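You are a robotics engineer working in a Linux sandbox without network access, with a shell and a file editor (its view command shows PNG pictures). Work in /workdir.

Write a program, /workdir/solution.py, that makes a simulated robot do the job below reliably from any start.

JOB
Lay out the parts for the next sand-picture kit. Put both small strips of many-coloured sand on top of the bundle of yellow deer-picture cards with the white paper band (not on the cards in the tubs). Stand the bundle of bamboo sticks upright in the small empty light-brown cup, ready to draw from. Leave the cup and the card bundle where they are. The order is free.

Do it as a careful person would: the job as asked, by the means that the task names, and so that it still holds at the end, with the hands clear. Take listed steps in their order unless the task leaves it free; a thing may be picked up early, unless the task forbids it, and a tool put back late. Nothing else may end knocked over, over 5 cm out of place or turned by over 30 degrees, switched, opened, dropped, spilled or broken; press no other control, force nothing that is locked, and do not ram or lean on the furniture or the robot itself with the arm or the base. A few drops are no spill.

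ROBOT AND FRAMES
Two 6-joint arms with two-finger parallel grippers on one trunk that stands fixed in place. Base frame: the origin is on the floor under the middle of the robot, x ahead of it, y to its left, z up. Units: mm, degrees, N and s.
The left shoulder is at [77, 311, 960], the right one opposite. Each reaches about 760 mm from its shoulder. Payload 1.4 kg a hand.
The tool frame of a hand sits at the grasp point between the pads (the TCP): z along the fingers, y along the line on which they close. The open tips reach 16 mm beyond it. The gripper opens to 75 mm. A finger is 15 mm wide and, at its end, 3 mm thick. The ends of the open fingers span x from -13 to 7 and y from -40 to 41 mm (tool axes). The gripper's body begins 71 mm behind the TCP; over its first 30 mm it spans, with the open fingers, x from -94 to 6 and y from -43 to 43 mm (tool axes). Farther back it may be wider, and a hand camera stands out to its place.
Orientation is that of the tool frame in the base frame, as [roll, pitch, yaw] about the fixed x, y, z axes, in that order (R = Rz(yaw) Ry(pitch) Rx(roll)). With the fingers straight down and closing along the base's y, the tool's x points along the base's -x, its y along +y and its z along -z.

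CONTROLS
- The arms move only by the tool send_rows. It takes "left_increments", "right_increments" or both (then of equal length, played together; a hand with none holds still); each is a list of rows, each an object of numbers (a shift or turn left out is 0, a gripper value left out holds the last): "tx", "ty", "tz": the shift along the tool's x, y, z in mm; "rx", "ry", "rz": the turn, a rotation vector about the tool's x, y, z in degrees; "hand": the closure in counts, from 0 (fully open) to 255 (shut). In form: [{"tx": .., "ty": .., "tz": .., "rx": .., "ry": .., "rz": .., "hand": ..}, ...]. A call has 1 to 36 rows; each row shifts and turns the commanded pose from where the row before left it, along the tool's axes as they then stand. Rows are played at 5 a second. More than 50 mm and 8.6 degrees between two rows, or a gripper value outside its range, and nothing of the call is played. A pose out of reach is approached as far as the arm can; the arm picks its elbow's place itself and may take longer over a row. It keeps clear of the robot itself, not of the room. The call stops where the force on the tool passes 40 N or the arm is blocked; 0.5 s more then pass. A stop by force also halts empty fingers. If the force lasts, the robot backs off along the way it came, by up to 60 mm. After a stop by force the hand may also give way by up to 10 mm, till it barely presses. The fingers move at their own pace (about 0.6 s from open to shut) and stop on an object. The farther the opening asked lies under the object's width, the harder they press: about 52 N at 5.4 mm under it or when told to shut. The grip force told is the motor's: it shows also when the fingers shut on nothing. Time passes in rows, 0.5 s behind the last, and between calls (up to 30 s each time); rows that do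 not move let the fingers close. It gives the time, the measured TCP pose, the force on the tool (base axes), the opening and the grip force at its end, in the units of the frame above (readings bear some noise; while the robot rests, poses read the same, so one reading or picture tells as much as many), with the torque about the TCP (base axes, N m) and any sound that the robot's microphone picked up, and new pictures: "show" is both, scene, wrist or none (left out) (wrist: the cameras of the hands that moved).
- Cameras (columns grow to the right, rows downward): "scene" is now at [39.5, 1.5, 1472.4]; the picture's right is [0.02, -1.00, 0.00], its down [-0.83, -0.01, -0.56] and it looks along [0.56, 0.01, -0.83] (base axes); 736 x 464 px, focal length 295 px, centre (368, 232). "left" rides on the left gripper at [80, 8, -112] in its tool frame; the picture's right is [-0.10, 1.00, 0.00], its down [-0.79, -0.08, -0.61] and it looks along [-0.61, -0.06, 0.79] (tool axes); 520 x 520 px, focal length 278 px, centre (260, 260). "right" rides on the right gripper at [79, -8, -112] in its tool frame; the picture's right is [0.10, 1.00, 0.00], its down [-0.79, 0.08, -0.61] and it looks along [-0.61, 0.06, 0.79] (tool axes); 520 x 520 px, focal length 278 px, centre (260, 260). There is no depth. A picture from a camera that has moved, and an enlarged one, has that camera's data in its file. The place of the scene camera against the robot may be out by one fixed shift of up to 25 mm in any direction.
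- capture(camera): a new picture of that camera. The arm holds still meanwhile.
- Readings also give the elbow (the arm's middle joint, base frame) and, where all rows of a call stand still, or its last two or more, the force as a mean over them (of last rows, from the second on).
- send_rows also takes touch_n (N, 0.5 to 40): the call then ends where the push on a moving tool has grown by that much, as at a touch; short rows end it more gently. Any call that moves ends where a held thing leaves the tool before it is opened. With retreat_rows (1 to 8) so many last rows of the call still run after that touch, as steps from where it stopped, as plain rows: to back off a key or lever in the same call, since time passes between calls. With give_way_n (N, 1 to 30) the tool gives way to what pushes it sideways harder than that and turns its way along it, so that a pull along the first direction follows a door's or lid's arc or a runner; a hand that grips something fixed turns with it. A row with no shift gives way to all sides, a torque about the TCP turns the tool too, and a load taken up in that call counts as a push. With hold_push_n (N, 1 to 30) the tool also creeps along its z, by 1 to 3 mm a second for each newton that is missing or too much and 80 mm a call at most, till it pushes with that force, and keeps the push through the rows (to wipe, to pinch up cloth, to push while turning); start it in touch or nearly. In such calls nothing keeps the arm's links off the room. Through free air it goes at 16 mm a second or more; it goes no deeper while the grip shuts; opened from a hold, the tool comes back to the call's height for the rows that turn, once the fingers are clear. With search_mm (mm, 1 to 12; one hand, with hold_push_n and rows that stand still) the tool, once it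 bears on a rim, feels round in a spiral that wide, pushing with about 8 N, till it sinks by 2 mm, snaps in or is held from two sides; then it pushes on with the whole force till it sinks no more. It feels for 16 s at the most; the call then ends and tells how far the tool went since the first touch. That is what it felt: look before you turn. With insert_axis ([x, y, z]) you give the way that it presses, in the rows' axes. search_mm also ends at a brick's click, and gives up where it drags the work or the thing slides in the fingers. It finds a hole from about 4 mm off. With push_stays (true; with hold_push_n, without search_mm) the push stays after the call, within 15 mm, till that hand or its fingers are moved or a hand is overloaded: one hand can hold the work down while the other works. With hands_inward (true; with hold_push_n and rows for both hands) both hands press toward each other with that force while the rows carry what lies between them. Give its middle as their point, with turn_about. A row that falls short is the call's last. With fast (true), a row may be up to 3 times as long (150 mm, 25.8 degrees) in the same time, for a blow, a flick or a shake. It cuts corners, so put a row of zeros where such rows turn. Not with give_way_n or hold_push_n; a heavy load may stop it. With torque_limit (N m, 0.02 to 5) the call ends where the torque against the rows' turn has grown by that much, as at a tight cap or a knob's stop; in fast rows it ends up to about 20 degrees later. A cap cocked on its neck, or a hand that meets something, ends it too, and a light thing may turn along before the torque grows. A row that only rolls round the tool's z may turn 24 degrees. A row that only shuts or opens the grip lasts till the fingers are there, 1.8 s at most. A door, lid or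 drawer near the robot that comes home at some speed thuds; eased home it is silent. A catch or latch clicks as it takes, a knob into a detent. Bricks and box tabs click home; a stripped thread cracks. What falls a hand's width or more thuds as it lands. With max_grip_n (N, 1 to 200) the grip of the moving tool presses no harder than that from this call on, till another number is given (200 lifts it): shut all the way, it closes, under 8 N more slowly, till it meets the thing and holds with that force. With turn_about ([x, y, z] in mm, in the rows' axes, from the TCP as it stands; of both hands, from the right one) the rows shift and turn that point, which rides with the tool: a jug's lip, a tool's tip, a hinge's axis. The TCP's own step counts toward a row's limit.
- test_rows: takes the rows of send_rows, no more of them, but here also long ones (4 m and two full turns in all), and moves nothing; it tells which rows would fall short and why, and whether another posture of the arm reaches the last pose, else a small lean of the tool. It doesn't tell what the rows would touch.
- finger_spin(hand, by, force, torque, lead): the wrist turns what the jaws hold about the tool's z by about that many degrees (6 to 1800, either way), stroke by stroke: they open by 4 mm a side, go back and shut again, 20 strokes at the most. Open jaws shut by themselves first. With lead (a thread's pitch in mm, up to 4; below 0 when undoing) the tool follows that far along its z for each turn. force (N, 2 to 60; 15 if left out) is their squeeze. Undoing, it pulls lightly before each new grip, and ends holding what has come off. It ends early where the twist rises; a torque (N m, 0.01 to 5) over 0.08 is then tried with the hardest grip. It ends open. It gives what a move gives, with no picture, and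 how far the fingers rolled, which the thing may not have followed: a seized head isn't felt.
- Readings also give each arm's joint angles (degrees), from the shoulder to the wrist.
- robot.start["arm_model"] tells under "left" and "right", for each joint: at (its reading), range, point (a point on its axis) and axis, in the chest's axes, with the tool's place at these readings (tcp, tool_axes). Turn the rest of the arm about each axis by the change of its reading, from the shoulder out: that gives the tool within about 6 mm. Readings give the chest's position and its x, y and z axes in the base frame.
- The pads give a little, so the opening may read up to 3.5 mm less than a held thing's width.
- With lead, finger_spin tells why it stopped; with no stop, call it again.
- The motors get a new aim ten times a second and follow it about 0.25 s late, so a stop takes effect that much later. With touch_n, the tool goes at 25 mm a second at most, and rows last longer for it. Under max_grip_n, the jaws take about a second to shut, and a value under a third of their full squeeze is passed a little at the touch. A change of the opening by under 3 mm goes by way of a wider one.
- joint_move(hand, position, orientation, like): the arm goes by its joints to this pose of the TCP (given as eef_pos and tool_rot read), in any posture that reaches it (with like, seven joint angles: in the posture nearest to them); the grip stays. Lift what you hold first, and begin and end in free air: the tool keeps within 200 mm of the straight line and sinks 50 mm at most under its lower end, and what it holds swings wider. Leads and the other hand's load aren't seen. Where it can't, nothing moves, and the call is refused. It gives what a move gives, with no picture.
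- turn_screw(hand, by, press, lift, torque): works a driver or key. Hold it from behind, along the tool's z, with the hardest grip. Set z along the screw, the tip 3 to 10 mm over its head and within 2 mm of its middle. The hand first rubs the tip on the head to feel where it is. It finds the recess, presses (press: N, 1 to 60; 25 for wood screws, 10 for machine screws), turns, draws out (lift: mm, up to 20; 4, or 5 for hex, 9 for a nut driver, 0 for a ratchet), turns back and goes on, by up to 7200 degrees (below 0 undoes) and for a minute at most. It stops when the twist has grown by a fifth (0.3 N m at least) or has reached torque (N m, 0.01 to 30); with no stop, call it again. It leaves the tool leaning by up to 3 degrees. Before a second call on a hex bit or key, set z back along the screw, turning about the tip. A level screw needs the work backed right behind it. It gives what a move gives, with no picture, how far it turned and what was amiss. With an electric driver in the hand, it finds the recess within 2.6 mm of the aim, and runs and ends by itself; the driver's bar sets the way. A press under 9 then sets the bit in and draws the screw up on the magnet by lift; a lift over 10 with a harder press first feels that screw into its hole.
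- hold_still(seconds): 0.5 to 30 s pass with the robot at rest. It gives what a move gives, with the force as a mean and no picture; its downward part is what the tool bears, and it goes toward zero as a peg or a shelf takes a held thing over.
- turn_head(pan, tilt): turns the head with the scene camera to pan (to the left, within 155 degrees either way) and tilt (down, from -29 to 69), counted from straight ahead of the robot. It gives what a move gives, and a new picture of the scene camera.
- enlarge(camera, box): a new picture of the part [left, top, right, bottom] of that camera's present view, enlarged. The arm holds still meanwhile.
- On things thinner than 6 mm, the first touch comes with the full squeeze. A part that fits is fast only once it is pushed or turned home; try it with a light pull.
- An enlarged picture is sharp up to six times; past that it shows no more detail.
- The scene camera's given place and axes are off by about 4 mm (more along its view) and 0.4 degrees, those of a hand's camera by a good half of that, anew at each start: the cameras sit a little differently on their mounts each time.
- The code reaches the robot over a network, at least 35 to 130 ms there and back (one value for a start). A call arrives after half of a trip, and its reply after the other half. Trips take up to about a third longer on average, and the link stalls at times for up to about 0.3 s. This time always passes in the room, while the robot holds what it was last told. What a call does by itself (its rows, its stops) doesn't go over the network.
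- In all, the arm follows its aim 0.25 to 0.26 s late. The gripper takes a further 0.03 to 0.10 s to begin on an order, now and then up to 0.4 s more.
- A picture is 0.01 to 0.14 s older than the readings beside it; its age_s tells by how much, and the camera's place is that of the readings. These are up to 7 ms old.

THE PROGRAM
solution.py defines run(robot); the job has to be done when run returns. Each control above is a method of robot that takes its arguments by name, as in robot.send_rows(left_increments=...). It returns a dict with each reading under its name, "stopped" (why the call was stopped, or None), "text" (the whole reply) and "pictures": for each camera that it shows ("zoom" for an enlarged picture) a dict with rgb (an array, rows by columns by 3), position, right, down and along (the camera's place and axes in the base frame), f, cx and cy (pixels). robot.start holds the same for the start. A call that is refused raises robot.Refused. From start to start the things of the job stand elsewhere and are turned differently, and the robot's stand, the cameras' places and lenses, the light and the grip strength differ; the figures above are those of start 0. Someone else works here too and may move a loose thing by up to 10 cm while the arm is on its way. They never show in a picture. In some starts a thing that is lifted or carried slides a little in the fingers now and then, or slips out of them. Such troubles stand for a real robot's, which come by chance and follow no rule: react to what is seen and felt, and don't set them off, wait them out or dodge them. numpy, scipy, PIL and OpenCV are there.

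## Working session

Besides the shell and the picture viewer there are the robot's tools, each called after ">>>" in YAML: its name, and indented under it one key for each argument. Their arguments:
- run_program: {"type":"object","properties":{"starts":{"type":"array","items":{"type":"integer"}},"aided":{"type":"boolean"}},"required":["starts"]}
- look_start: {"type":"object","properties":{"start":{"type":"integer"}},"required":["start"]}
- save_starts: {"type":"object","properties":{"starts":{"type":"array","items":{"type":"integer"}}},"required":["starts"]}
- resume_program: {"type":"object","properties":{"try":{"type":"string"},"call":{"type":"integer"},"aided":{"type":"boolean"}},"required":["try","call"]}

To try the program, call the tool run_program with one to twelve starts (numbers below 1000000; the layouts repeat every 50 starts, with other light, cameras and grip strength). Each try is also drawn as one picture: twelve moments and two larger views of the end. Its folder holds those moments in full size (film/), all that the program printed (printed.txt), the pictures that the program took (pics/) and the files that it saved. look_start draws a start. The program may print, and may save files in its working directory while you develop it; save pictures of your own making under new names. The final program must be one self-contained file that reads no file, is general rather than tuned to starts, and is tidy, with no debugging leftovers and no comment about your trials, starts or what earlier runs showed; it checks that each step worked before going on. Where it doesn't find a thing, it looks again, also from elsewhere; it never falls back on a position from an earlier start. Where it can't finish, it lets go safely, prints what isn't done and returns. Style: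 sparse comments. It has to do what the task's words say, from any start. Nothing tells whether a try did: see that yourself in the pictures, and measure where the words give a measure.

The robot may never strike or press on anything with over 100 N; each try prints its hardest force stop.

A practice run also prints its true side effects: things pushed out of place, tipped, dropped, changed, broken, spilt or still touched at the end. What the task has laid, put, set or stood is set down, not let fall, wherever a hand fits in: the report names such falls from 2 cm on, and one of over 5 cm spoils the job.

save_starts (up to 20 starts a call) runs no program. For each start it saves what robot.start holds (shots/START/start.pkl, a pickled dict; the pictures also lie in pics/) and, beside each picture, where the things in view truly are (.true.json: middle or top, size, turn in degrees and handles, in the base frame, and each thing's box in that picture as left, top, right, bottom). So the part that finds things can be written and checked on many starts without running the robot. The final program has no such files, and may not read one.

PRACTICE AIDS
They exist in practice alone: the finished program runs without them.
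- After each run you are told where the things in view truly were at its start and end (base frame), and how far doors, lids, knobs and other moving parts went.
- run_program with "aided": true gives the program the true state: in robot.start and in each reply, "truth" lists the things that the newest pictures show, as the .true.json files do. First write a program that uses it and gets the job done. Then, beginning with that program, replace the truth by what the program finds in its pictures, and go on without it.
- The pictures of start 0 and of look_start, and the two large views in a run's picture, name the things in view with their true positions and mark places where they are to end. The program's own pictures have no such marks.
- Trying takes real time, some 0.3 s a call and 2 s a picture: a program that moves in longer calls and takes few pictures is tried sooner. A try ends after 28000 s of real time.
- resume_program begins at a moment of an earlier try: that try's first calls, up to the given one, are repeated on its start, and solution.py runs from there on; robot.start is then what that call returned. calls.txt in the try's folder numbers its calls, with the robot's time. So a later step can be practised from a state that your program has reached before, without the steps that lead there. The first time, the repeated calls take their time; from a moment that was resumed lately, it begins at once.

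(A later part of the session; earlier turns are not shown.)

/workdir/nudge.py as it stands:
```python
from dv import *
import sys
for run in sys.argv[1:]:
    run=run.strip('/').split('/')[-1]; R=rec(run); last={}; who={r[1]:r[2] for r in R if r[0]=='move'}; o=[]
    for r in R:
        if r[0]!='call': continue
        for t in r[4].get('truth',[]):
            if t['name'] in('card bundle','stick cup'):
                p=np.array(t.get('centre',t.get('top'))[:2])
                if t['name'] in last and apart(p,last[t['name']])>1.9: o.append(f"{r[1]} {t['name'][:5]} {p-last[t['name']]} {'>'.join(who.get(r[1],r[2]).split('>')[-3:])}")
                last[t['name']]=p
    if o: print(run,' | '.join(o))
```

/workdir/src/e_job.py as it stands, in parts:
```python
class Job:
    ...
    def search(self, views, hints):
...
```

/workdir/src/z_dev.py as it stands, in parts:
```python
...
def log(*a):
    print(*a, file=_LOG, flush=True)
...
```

```bash
cd /workdir; python3 nudge.py runs/019_start*; cat > brief.py <<'E'
import sys,re
pat=sys.argv[2] if len(sys.argv)>2 else 'stick'
last=None
for l in open(f'/workdir/runs/{sys.argv[1]}/log.txt'):
    if re.search(r'SETBACK|STOPPED|plan \d|grip |lowered|Trace|Error',l) or (pat=='stick' and re.search('find_sticks|truth stick b',l)) or (pat=='strip' and re.search('find_strips|truth sand',l)):
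        l=re.sub(r'np.float64\(([^)]*)\)',r'\1',l.strip()); l=re.sub(r'(\.\d)\d+',r'\1',l); l=re.sub(r'\s+',' ',l)
        if l!=last or 'truth' not in l: print(l[:170])
        if 'truth' in l: last=l
E
python3 brief.py 019_start16 | head -60
```

```text
019_start12 23 stick [-2.  4.] send_rows
019_start16 52 card  [ 40. -69.] send_rows
truth stick bundle [422.0, -244.0, 792.0] 26.0 0
find_sticks sticks [ 445.1 -245.2 760. ] h0 z[ 0. 0. 100.] sc0.9 seen1.0 0.7s
plan 24 slots ('right', Grasp(cost=0.1, width=30.0, spare=36, turn=15, lean=8, ahead=0, height=49, skew=0.0)) 1.3s
find_sticks sticks [ 444.4 -245.3 760. ] h0 z[ 0. 0. 100.] sc0.8 seen1.0 0.3s
plan 24 slots ('right', Grasp(cost=0.1, width=30.0, spare=36, turn=15, lean=8, ahead=0, height=49, skew=0.0)) 1.0s
find_sticks sticks [ 444.3 -245. 760. ] h0 z[ 0. 0. 100.] sc0.9 seen1.0 0.2s
lowered to -0.4
grip True o29.2
!! SETBACK in bring INJECTED drop
truth stick bundle [381.0, -138.0, 775.0] 49.0 88
find_sticks sticks [ 423.8 -158.6 773.1] h138 z[-74.4 66.7 3.5] sc0.8 seen1.0 0.6s
plan 0 slots None 0.0s
plan 357 slots ('left', Grasp(cost=0.0, width=30.0, spare=26, turn=180, lean=40, ahead=-43.0, height=-10.5, skew=0.0)) 3.1s
find_sticks sticks [ 424.2 -156.6 773.1] h141 z[-77.2 63.5 3.5] sc0.9 seen1.0 0.1s
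plan 0 slots None 0.0s
plan 357 slots ('left', Grasp(cost=0.0, width=30.0, spare=26, turn=180, lean=40, ahead=-43.0, height=-10.5, skew=0.0)) 0.5s
find_sticks sticks [ 371.2 -107. 773.1] h-45 z[ 71.2 -70.2 3.5] sc0.7 seen0.9 0.1s
!! SETBACK in find_again the stick bundle is not where it was
find_sticks sticks [ 423.8 -158.6 773.1] h138 z[-74.4 66.7 3.5] sc0.8 seen1.0 0.5s
plan 850 slots ('left', Grasp(cost=0.1, width=23.0, spare=20, turn=180, lean=8, ahead=0, height=0.5, skew=0)) 0.1s
plan 850 slots ('left', Grasp(cost=0.1, width=23.0, spare=20, turn=180, lean=8, ahead=0, height=0.5, skew=0)) 0.2s
lowered to 1.2
grip True o21.9
!! SETBACK in bring INJECTED drop
find_sticks sticks [ 423.9 -158.7 773.1] h138 z[-74.4 66.8 3.5] sc0.9 seen1.0 0.4s
plan 850 slots ('left', Grasp(cost=0.1, width=23.0, spare=20, turn=180, lean=8, ahead=0, height=0.5, skew=0)) 0.0s
plan 850 slots ('left', Grasp(cost=0.1, width=23.0, spare=20, turn=180, lean=8, ahead=0, height=0.5, skew=0)) 0.0s
lowered to 2.3
grip True o20.9
lowered to 0.6
find_sticks sticks [ 423.6 -158.5 773.1] h138 z[-74.3 66.8 3.5] sc0.8 seen1.0 0.4s
plan 292 slots ('left', Grasp(cost=4.6, width=54.0, spare=20, turn=90, lean=32, ahead=0, height=0.5, skew=0)) 0.1s
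plan 292 slots ('left', Grasp(cost=4.0, width=54.0, spare=20, turn=90, lean=27, ahead=0, height=0.5, skew=0)) 0.1s
lowered to 2.7
grip True o50.6
lowered to 2.3
find_sticks sticks [ 423.8 -158.5 773.1] h138 z[-74.3 66.9 3.5] sc0.8 seen1.0 0.4s
plan 0 slots None 0.0s
plan 425 slots ('right', Grasp(cost=0.0, width=30.0, spare=26, turn=180, lean=40, ahead=-43.0, height=-10.5, skew=0.0)) 2.1s
find_sticks sticks [ 423.2 -156.1 773.1] h140 z[-76.9 63.8 3.5] sc0.8 seen1.0 0.1s
plan 0 slots None 0.0s
plan 425 slots ('right', Grasp(cost=0.0, width=30.0, spare=26, turn=180, lean=40, ahead=-43.0, height=-10.5, skew=0.0)) 1.8s
find_sticks sticks [ 424.4 -156.1 773.1] h142 z[-79. 61.2 3.5] sc0.9 seen1.0 0.1s
lowered to -0.7
grip True o27.9
truth stick bundle [485.0, -52.0, 843.0] -135.0 1
lowered to -0.2
truth stick bundle [478.0, -52.0, 792.0] -135.0 0
find_sticks sticks [498.9 -52.1 760. ] h0 z[ 0. 0. 100.] sc0.9 seen1.1 0.4s
plan 24 slots ('right', Grasp(cost=0.1, width=30.0, spare=36, turn=30, lean=8, ahead=0, height=49, skew=0.0)) 0.2s
find_sticks sticks [499.3 -52.6 760. ] h0 z[ 0. 0. 100.] sc0.8 seen1.0 0.1s
plan 24 slots ('right', Grasp(cost=0.1, width=30.0, spare=36, turn=30, lean=8, ahead=0, height=49, skew=0.0)) 0.2s
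find_sticks sticks [499.3 -53. 760. ] h0 z[ 0. 0. 100.] sc0.9 seen1.0 0.1s
lowered to 1.4
grip True o28.9
truth stick bundle [491.0, -120.0, 868.0] -135.0 0
lowered to 1.9
truth stick bundle [492.0, -123.0, 796.0] -135.0 0
find_sticks sticks [ 517.1 -123. 760. ] h0 z[ 0. 0. 100.] sc0.8 seen1.0 0.4s
```

```bash
cd /workdir; grep -v "truth \(stick\|sand\)" runs/019_start16/log.txt | sed -n '22,75p' | cut -c1-170
```

```text
 16 t27 r bring>take>lower>line                    via0 p[ 442.7 -245.4  843.4] err[1.2 0.3 0.3] tip66.8 F[-0.2  0.   1.4] o66.2
 17 t28 r bring>take>lower>line                    via0 p[ 443.6 -245.6  834. ] err[2.2 0.1 0.6] tip57.4 F[0.3 0.3 2.6] o66.2
 18 t30 r bring>take>lower>line                    via0 p[ 442.  -245.6  825.2] err[ 0.6  0.2 -0.4] tip48.6 F[ 0.4 -0.1  1.6] o66.2
     lowered to -0.4
    grip True o29.2
 21 t35 r bring>take>lift                          via1 p[ 444.1 -245.   863. ] err[1.4 0.9 3.5] tip86.4 F[ 1.1 -0.2 -3.1] o29.2
 22 t37 r bring>_put>travel                        via0 p[ 468.4 -203.6  874.4] err[ 0.4 -0.9  1.4] tip99.7 F[-2.1  0.4 -0.3] o29.2
  !! SETBACK in bring INJECTED drop
 24 t42 r survey>park>travel                       via0 p[  70.7 -510.  1039.5] err[0.1 1.9 2.3] tip262.9 F[ 1.7 -3.2  2.6] o49.0
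      truth card bundle [442.0, 194.0, 770.0] 11.0 0
     find_cards cards [460.9 193.5 760. ] h10 z[  0.   0. 100.] sc0.98 seen1.04 0.5s
     find_cup cup [ 513.7 -123.   760. ] h0 z[  0.   0. 100.] sc0.97 seen1.06 0.4s
     find_sticks sticks [ 423.8 -158.6  773.1] h138 z[-74.4  66.7   3.5] sc0.89 seen1.07 0.6s
     find_strips ['strip [616.4  63.  760. ] h-91 z[  0.   0. 100.] sc1.00 seen1.00', 'strip [581.5 243.2 760. ] h107 z[  0.   0. 100.] sc1.00 seen1.00']
     plan 0 slots None 0.0s
     plan 357 slots ('left', Grasp(cost=0.0, width=30.0, spare=26, turn=180, lean=40, ahead=-43.0, height=-10.5, skew=0.0)) 3.1s
 30 t55 l bring>look_at>travel                     via0 p[347.6 -97.6 908.9] err[-3.9 -3.9  0.8] tip132.0 F[ 0.4 -0.4  0.8] o75.0
      truth card bundle [442.0, 194.0, 770.0] 11.0 0
 31 look#3 o75.0 aligned=True off[ 0.1  0.1  0.3  0.1  0.6  0.4 22.4  0.2 -0.4] p[346.5 -94.  905.8] shift[-0.9  0.7 -1.3] n2 0.3s
     find_sticks sticks [ 424.2 -156.6  773.1] h141 z[-77.2  63.5   3.5] sc0.91 seen1.06 0.1s
     plan 0 slots None 0.0s
     plan 357 slots ('left', Grasp(cost=0.0, width=30.0, spare=26, turn=180, lean=40, ahead=-43.0, height=-10.5, skew=0.0)) 0.5s
 32 t58 l bring>take>travel                        via0 p[ 382.3 -125.1  831.9] err[-2.4 -1.   1.6] tip56.1 F[ 4.2 -4.6  0.3] o75.0
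      truth card bundle [442.0, 194.0, 770.0] 11.0 0
 33 look#4 o75.0 aligned=True off[ 0.6  0.2  0.6 -0.2  0.7  1.1 20.7 -0.8  0. ] p[ 383.6 -123.1  830.5] shift[-0.8  1.  -1.2] n3 0.2s
     find_sticks sticks [ 371.2 -107.   773.1] h-45 z[ 71.2 -70.2   3.5] sc0.70 seen0.99 0.1s
  !! SETBACK in find_again the stick bundle is not where it was
 34 t66 l survey>park>travel                       via0 p[  59.7  514.6 1036.4] err[-1.  -0.3  3.7] tip259.7 F[1.  2.2 2.5] o75.0
      truth card bundle [442.0, 194.0, 770.0] 11.0 0
     find_cards cards [461.  193.6 760. ] h10 z[  0.   0. 100.] sc0.98 seen1.03 0.3s
     find_cup cup [ 513.8 -123.   760. ] h0 z[  0.   0. 100.] sc0.97 seen1.06 0.3s
     find_sticks sticks [ 423.8 -158.6  773.1] h138 z[-74.4  66.7   3.5] sc0.89 seen1.07 0.5s
     find_strips ['strip [616.4  63.  760. ] h-91 z[  0.   0. 100.] sc1.00 seen1.00', 'strip [581.4 243.2 760. ] h107 z[  0.   0. 100.] sc1.01 seen1.00']
     card_slots 850 4.4s
     plan 850 slots ('left', Grasp(cost=0.1322314049586777, width=np.float64(23.0), spare=20, turn=180, lean=8, ahead=0, height=0.5, skew=0)) 0.1s
 40 t78 l bring>look_at>travel                     via0 p[554.4 275.8 909.2] err[ 0.6 -3.9  2. ] tip132.5 F[-3.   0.7 -0.2] o75.0
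      truth card bundle [442.0, 194.0, 770.0] 11.0 0
 41 look#5 o75.0 aligned=True off[ 0.9 -0.6  0.9 -0.4  1.2  0.9 20.3 -3.1 -0.2] p[554.5 274.5 913.8] shift[-0.7  1.  -1.3] n4 0.2s
     find_strips ['strip [581.9 243.3 760. ] h107 z[  0.   0. 100.] sc1.01 seen1.00', 'strip [616.3  63.3 760. ] h-90 z[  0.   0. 100.] sc1.04 seen1.00']
     plan 850 slots ('left', Grasp(cost=0.1322314049586777, width=np.float64(23.0), spare=20, turn=180, lean=8, ahead=0, height=0.5, skew=0)) 0.2s
 42 t81 l bring>take>travel                        via0 p[584.2 247.6 818.3] err[3.2 1.3 3.2] tip41.7 F[-9.9  1.1  0.2] o75.0
      truth card bundle [442.0, 194.0, 770.0] 11.0 0
 43 look#6 o75.0 aligned=True off[ 1.1 -0.5  1.  -0.6  1.2  1.  19.6 -3.   0.7] p[583.8 249.1 817.8] shift[-0.7  1.  -1.3] n4 0.2s
     find_strips ['strip [582.3 243.5 760. ] h107 z[  0.   0. 100.] sc1.00 seen1.00', 'strip [616.8  62.9 760. ] h-90 z[  0.   0. 100.] sc1.05 seen1.00']
 45 t84 l bring>take>settle>line                   via0 p[581.4 247.2 790.6] err[ 0.   0.8 -0.5] tip13.9 F[0.3 0.2 0.8] o43.2
 46 t86 l bring>take>lower>line                    via0 p[581.7 246.5 782.6] err[0.3 0.1 2. ] tip6.0 F[ 6.1 -0.8  0.5] o43.2
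 47 t86 l bring>take>lower>line                    via0 p[580.3 247.5 776.8] err[-1.1  1.1  1.2] tip0.2 F[-9.6  0.4  1.9] o43.2
     lowered to 1.2
    grip True o21.9
 50 t91 l bring>take>lift                          via1 p[579.2 248.3 812.2] err[-2.1  0.8 -1. ] tip35.6 F[ 0.5 -0.2 -1.7] o21.9
 51 t94 l bring>_put>travel                        via2 p[504.6 220.6 823.3] err[-1.5  0.6  1.1] tip46.7 F[0.8 0.  0.9] o21.9
  !! SETBACK in bring INJECTED drop
 53 t100 l survey>park>travel                       via0 p[  59.5  509.8 1037.6] err[ 0.2 -2.5  3.7] tip260.9 F[-0.1  3.2  2.7] o41.7
      truth card bundle [482.0, 125.0, 770.0] 14.0 0
```

View /workdir/runs/019_start16/film.png

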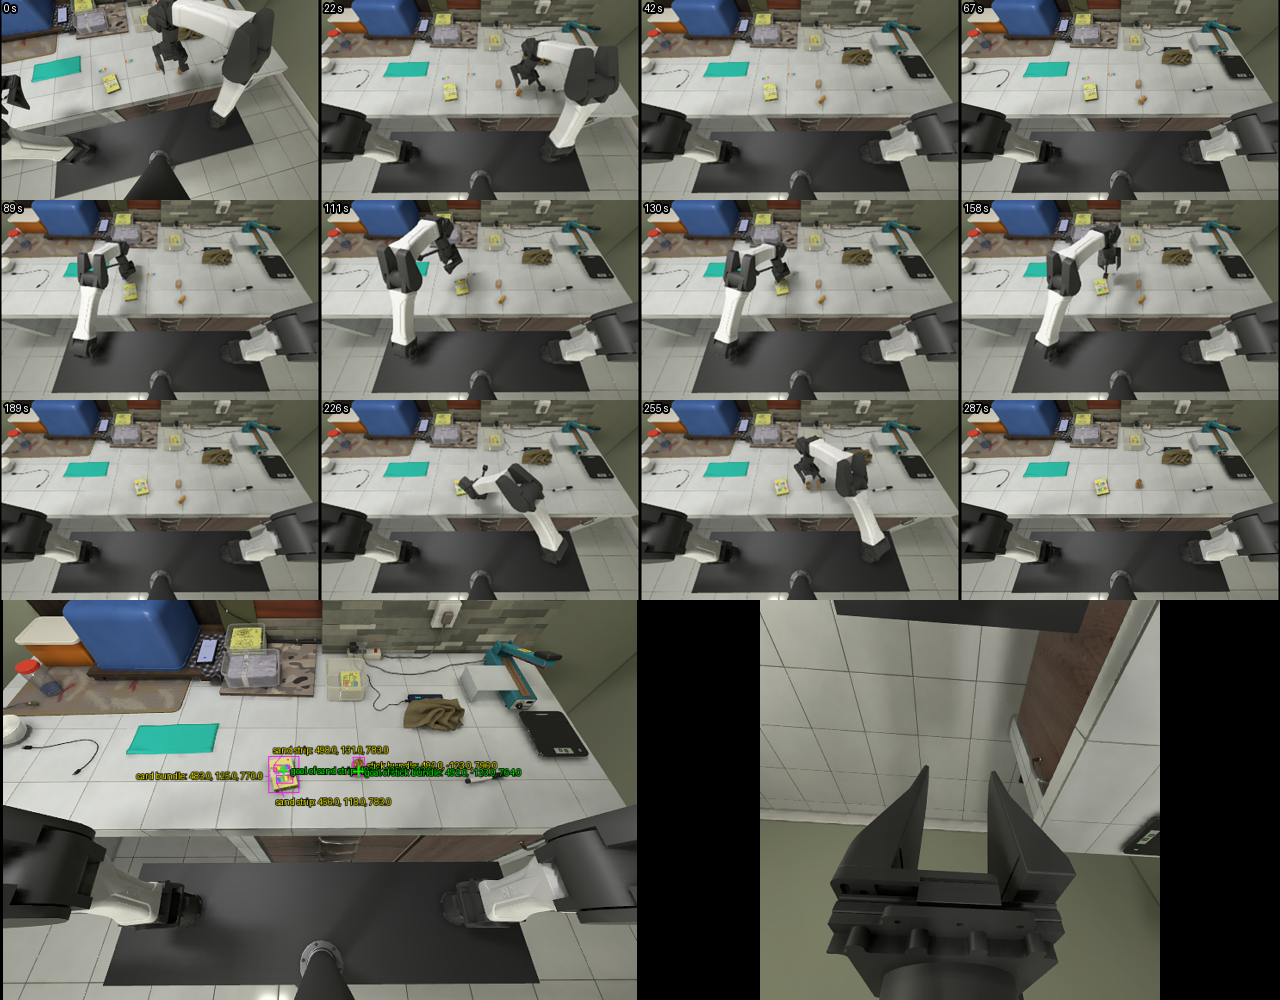

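```bash
cd /workdir; ls; wc -l src/*.py; python3 brief.py 019_start24 | head -120
```

```text
base.py
brief.py
build.py
data.py
dv.py
e1.py
e2.py
e3.py
e4.py
e5.py
kin.py
lib.py
mm.py
mont.py
nudge.py
ov.py
pics
plot.py
probe_body.py
rows53.py
runs
shots
solution.py
src
src_v1
start0
sub.py
summ.py
t1.py
t10.py
t11.py
t12.py
t13.py
t14.py
t15.py
t16.py
t17.py
t18.py
t19.py
t2.py
t20.py
t21.py
t22.py
t23.py
t24.py
t25.py
t26.py
t27.py
t3.py
t4.py
t5.py
t6.py
t7.py
t8.py
t9.py
tbl.py
v
vis0.py
   80 src/a_head.py
  517 src/b_see.py
  424 src/c_arm.py
  190 src/d_plan.py
  220 src/e_job.py
   21 src/i_drop.py
   83 src/z_dev.py
 1535 total
truth stick bundle [215.0, -228.0, 792.0] -136.0 0
find_sticks sticks [ 230.6 -239.6 760. ] h0 z[ 0. 0. 100.] sc0.9 seen1.0 0.2s
plan 24 slots ('right', Grasp(cost=0.0, width=30.0, spare=36, turn=345, lean=0, ahead=0, height=49, skew=0.0)) 0.4s
find_sticks sticks [ 230.7 -239.4 760. ] h0 z[ 0. 0. 100.] sc0.9 seen1.0 0.1s
plan 24 slots ('right', Grasp(cost=0.0, width=30.0, spare=36, turn=345, lean=0, ahead=0, height=49, skew=0.0)) 0.5s
find_sticks sticks [ 230.1 -240.4 760. ] h0 z[ 0. 0. 100.] sc0.9 seen1.0 0.1s
lowered to 1.0
grip True o29.5
!! SETBACK in bring INJECTED drop
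truth stick bundle [309.0, -224.0, 775.0] -136.0 88
find_sticks sticks [ 343.4 -261.3 773.1] h128 z[-60.9 79.3 3.5] sc0.7 seen1.0 0.3s
plan 0 slots None 0.0s
plan 272 slots ('right', Grasp(cost=0.0, width=30.0, spare=26, turn=180, lean=0, ahead=-47.0, height=-10.5, skew=0.0)) 1.7s
find_sticks sticks [ 340.3 -257.9 773.1] h128 z[-60.9 79.3 3.5] sc0.7 seen1.0 0.1s
plan 0 slots None 0.0s
plan 272 slots ('right', Grasp(cost=0.0, width=30.0, spare=26, turn=180, lean=-17, ahead=-48.7, height=-10.5, skew=0.0)) 1.5s
find_sticks sticks [ 344.1 -263.1 773.1] h126 z[-59.4 80.3 3.5] sc0.7 seen1.0 0.1s
lowered to 0.2
grip True o24.0
truth stick bundle [333.0, -75.0, 820.0] -61.0 88
lowered to 0.7
truth stick bundle [329.0, -71.0, 774.0] -60.0 88
find_sticks sticks [375.1 -69.8 773.1] h-156 z[-91.6 -40. 3.5] sc0.7 seen1.0 0.2s
plan 0 slots None 0.0s
plan 323 slots ('right', Grasp(cost=0.0, width=30.0, spare=26, turn=180, lean=-17, ahead=-48.7, height=-10.5, skew=0.0)) 3.6s
find_sticks sticks [369. -73.1 773.1] h-157 z[-92. -39. 3.5] sc0.7 seen1.0 0.1s
plan 0 slots None 0.0s
plan 323 slots ('right', Grasp(cost=1.3, width=30.0, spare=14, turn=180, lean=-17, ahead=-48.7, height=-10.5, skew=0.0)) 1.1s
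find_sticks sticks [363.7 -66.1 773.1] h-143 z[-79.6 -60.5 3.5] sc0.7 seen1.0 0.1s
!! SETBACK in find_again the stick bundle is not where it was
find_sticks sticks [371. -62.8 773.1] h-145 z[-82. -57.2 3.5] sc0.7 seen1.0 0.3s
plan 850 slots ('left', Grasp(cost=0.0, width=23.0, spare=20, turn=0, lean=0, ahead=0, height=0.5, skew=0)) 0.1s
plan 850 slots ('left', Grasp(cost=0.0, width=23.0, spare=20, turn=0, lean=0, ahead=0, height=0.5, skew=0)) 0.1s
lowered to 1.5
grip True o21.5
!! SETBACK in bring INJECTED drop
find_sticks sticks [371. -62.8 773.1] h-145 z[-82. -57.2 3.5] sc0.7 seen1.0 0.2s
plan 850 slots ('left', Grasp(cost=0.0, width=23.0, spare=20, turn=0, lean=0, ahead=0, height=0.5, skew=0)) 0.1s
plan 850 slots ('left', Grasp(cost=0.0, width=23.0, spare=20, turn=0, lean=0, ahead=0, height=0.5, skew=0)) 0.1s
lowered to 0.5
grip True o21.2
lowered to 4.2
find_sticks sticks [371. -62.8 773.1] h-145 z[-82. -57.2 3.5] sc0.7 seen1.0 0.3s
plan 0 slots None 0.0s
plan 425 slots ('left', Grasp(cost=0.0, width=30.0, spare=26, turn=180, lean=-9, ahead=-47.9, height=-10.5, skew=0.0)) 4.1s
find_sticks sticks [369. -72.5 773.1] h-156 z[-91.6 -39.9 3.5] sc0.7 seen1.0 0.1s
plan 0 slots None 0.0s
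plan 425 slots ('left', Grasp(cost=0.0, width=30.0, spare=26, turn=180, lean=-23, ahead=-49.3, height=-10.5, skew=0.0)) 3.8s
find_sticks sticks [363.6 -66. 773.1] h-143 z[-79.6 -60.5 3.5] sc0.7 seen1.0 0.1s
lowered to 1.7
grip True o25.1
truth stick bundle [334.0, -61.0, 821.0] -62.0 89
lowered to 0.4
truth stick bundle [333.0, -60.0, 775.0] -61.0 88
find_sticks sticks [379.4 -60.3 773.1] h-158 z[-92.6 -37.7 3.5] sc0.7 seen1.0 0.2s
plan 296 slots ('right', Grasp(cost=0.1, width=23.0, spare=20, turn=180, lean=8, ahead=0, height=0.5, skew=0)) 0.1s
plan 296 slots ('right', Grasp(cost=0.1, width=23.0, spare=20, turn=180, lean=8, ahead=0, height=0.5, skew=0)) 0.0s
lowered to 1.1
grip True o21.5
lowered to -0.2
find_sticks sticks [379.5 -60.3 773.1] h-158 z[-92.6 -37.5 3.5] sc0.7 seen1.0 0.2s
plan 0 slots None 0.0s
plan 425 slots ('right', Grasp(cost=0.0, width=30.0, spare=26, turn=180, lean=0, ahead=-47.0, height=-10.5, skew=0.0)) 4.4s
find_sticks sticks [369.9 -55.8 773.1] h-144 z[-81.1 -58.4 3.5] sc0.7 seen1.0 0.1s
plan 0 slots None 0.0s
plan 425 slots ('right', Grasp(cost=0.0, width=30.0, spare=26, turn=180, lean=0, ahead=-47.0, height=-10.5, skew=0.0)) 1.9s
find_sticks sticks [369.4 -54.1 773.1] h-142 z[-78.7 -61.6 3.5] sc0.8 seen0.9 0.1s
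lowered to 0.6
grip True o25.0
truth stick bundle [259.0, -190.0, 818.0] -62.0 89
lowered to 1.2
truth stick bundle [262.0, -188.0, 775.0] -61.0 88
find_sticks sticks [ 306.1 -180.9 773.1] h-147 z[-84.1 -53.9 3.5] sc0.7 seen1.0 0.2s
plan 0 slots None 0.0s
plan 425 slots ('right', Grasp(cost=0.0, width=30.0, spare=26, turn=180, lean=0, ahead=-47.0, height=-10.5, skew=0.0)) 0.4s
find_sticks sticks [ 302.4 -190.5 773.1] h-156 z[-91.6 -40.1 3.5] sc0.7 seen1.0 0.1s
plan 0 slots None 0.0s
plan 425 slots ('right', Grasp(cost=0.0, width=30.0, spare=26, turn=180, lean=0, ahead=-47.0, height=-10.5, skew=0.0)) 0.4s
find_sticks sticks [ 298.6 -183.2 773.1] h-144 z[-80.5 -59.2 3.5] sc0.7 seen1.0 0.1s
lowered to 1.0
grip True o25.0
truth stick bundle [285.0, -91.0, 817.0] -62.0 88
lowered to 0.8
truth stick bundle [286.0, -88.0, 775.0] -63.0 88
find_sticks sticks [333.5 -88.9 773.1] h-160 z[-93.9 -34.2 3.5] sc0.7 seen1.0 0.3s
plan 0 slots None 0.0s
plan 425 slots ('right', Grasp(cost=1.3, width=30.0, spare=14, turn=180, lean=0, ahead=-47.0, height=-10.5, skew=0.0)) 1.8s
find_sticks sticks [323.6 -84. 773.1] h-146 z[-82.6 -56.3 3.5] sc0.7 seen1.0 0.1s
plan 0 slots None 0.0s
plan 425 slots ('right', Grasp(cost=0.0, width=30.0, spare=26, turn=180, lean=0, ahead=-47.0, height=-10.5, skew=0.0)) 1.0s
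find_sticks sticks [322.5 -82.4 773.1] h-143 z[-79.8 -60.2 3.5] sc0.8 seen0.9 0.1s
lowered to 0.5
grip True o25.4
truth stick bundle [287.0, -88.0, 825.0] -63.0 88
lowered to 0.3
truth stick bundle [287.0, -90.0, 775.0] -63.0 88
find_sticks sticks [334. -90.2 773.1] h-160 z[-93.7 -34.7 3.5] sc0.7 seen1.0 0.3s
plan 0 slots None 0.0s
plan 425 slots ('right', Grasp(cost=1.3, width=30.0, spare=14, turn=180, lean=0, ahead=-47.0, height=-10.5, skew=0.0)) 1.9s
find_sticks sticks [333.2 -90.3 773.1] h-160 z[-93.7 -34.7 3.5] sc0.7 seen1.0 0.1s
plan 0 slots None 0.0s
plan 425 slots ('right', Grasp(cost=1.3, width=30.0, spare=14, turn=180, lean=0, ahead=-47.0, height=-10.5, skew=0.0)) 0.8s
find_sticks sticks [324. -85.2 773.1] h-146 z[-82.8 -56. 3.5] sc0.7 seen1.0 0.1s
lowered to -0.7
grip True o24.7
truth stick bundle [285.0, -89.0, 824.0] -63.0 88
lowered to -0.2
truth stick bundle [286.0, -89.0, 775.0] -62.0 88
find_sticks sticks [329.2 -82.3 773.1] h-147 z[-83.9 -54.3 3.5] sc0.7 seen1.0 0.3s
plan 0 slots None 0.0s
plan 425 slots ('right', Grasp(cost=0.0, width=30.0, spare=26, turn=180, lean=0, ahead=-47.0, height=-10.5, skew=0.0)) 2.7s
find_sticks sticks [322.5 -84.5 773.1] h-144 z[-80.6 -59.1 3.5] sc0.7 seen1.0 0.1s
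plan 0 slots None 0.0s
plan 425 slots ('right', Grasp(cost=1.3, width=30.0, spare=14, turn=180, lean=0, ahead=-47.0, height=-10.5, skew=0.0)) 1.1s
find_sticks sticks [322.7 -83.6 773.1] h-143 z[-79.9 -60. 3.5] sc0.8 seen0.9 0.1s
lowered to -0.3
grip True o24.9
truth stick bundle [285.0, -88.0, 824.0] -62.0 88
lowered to 0.4
truth stick bundle [285.0, -89.0, 774.0] -62.0 88
```

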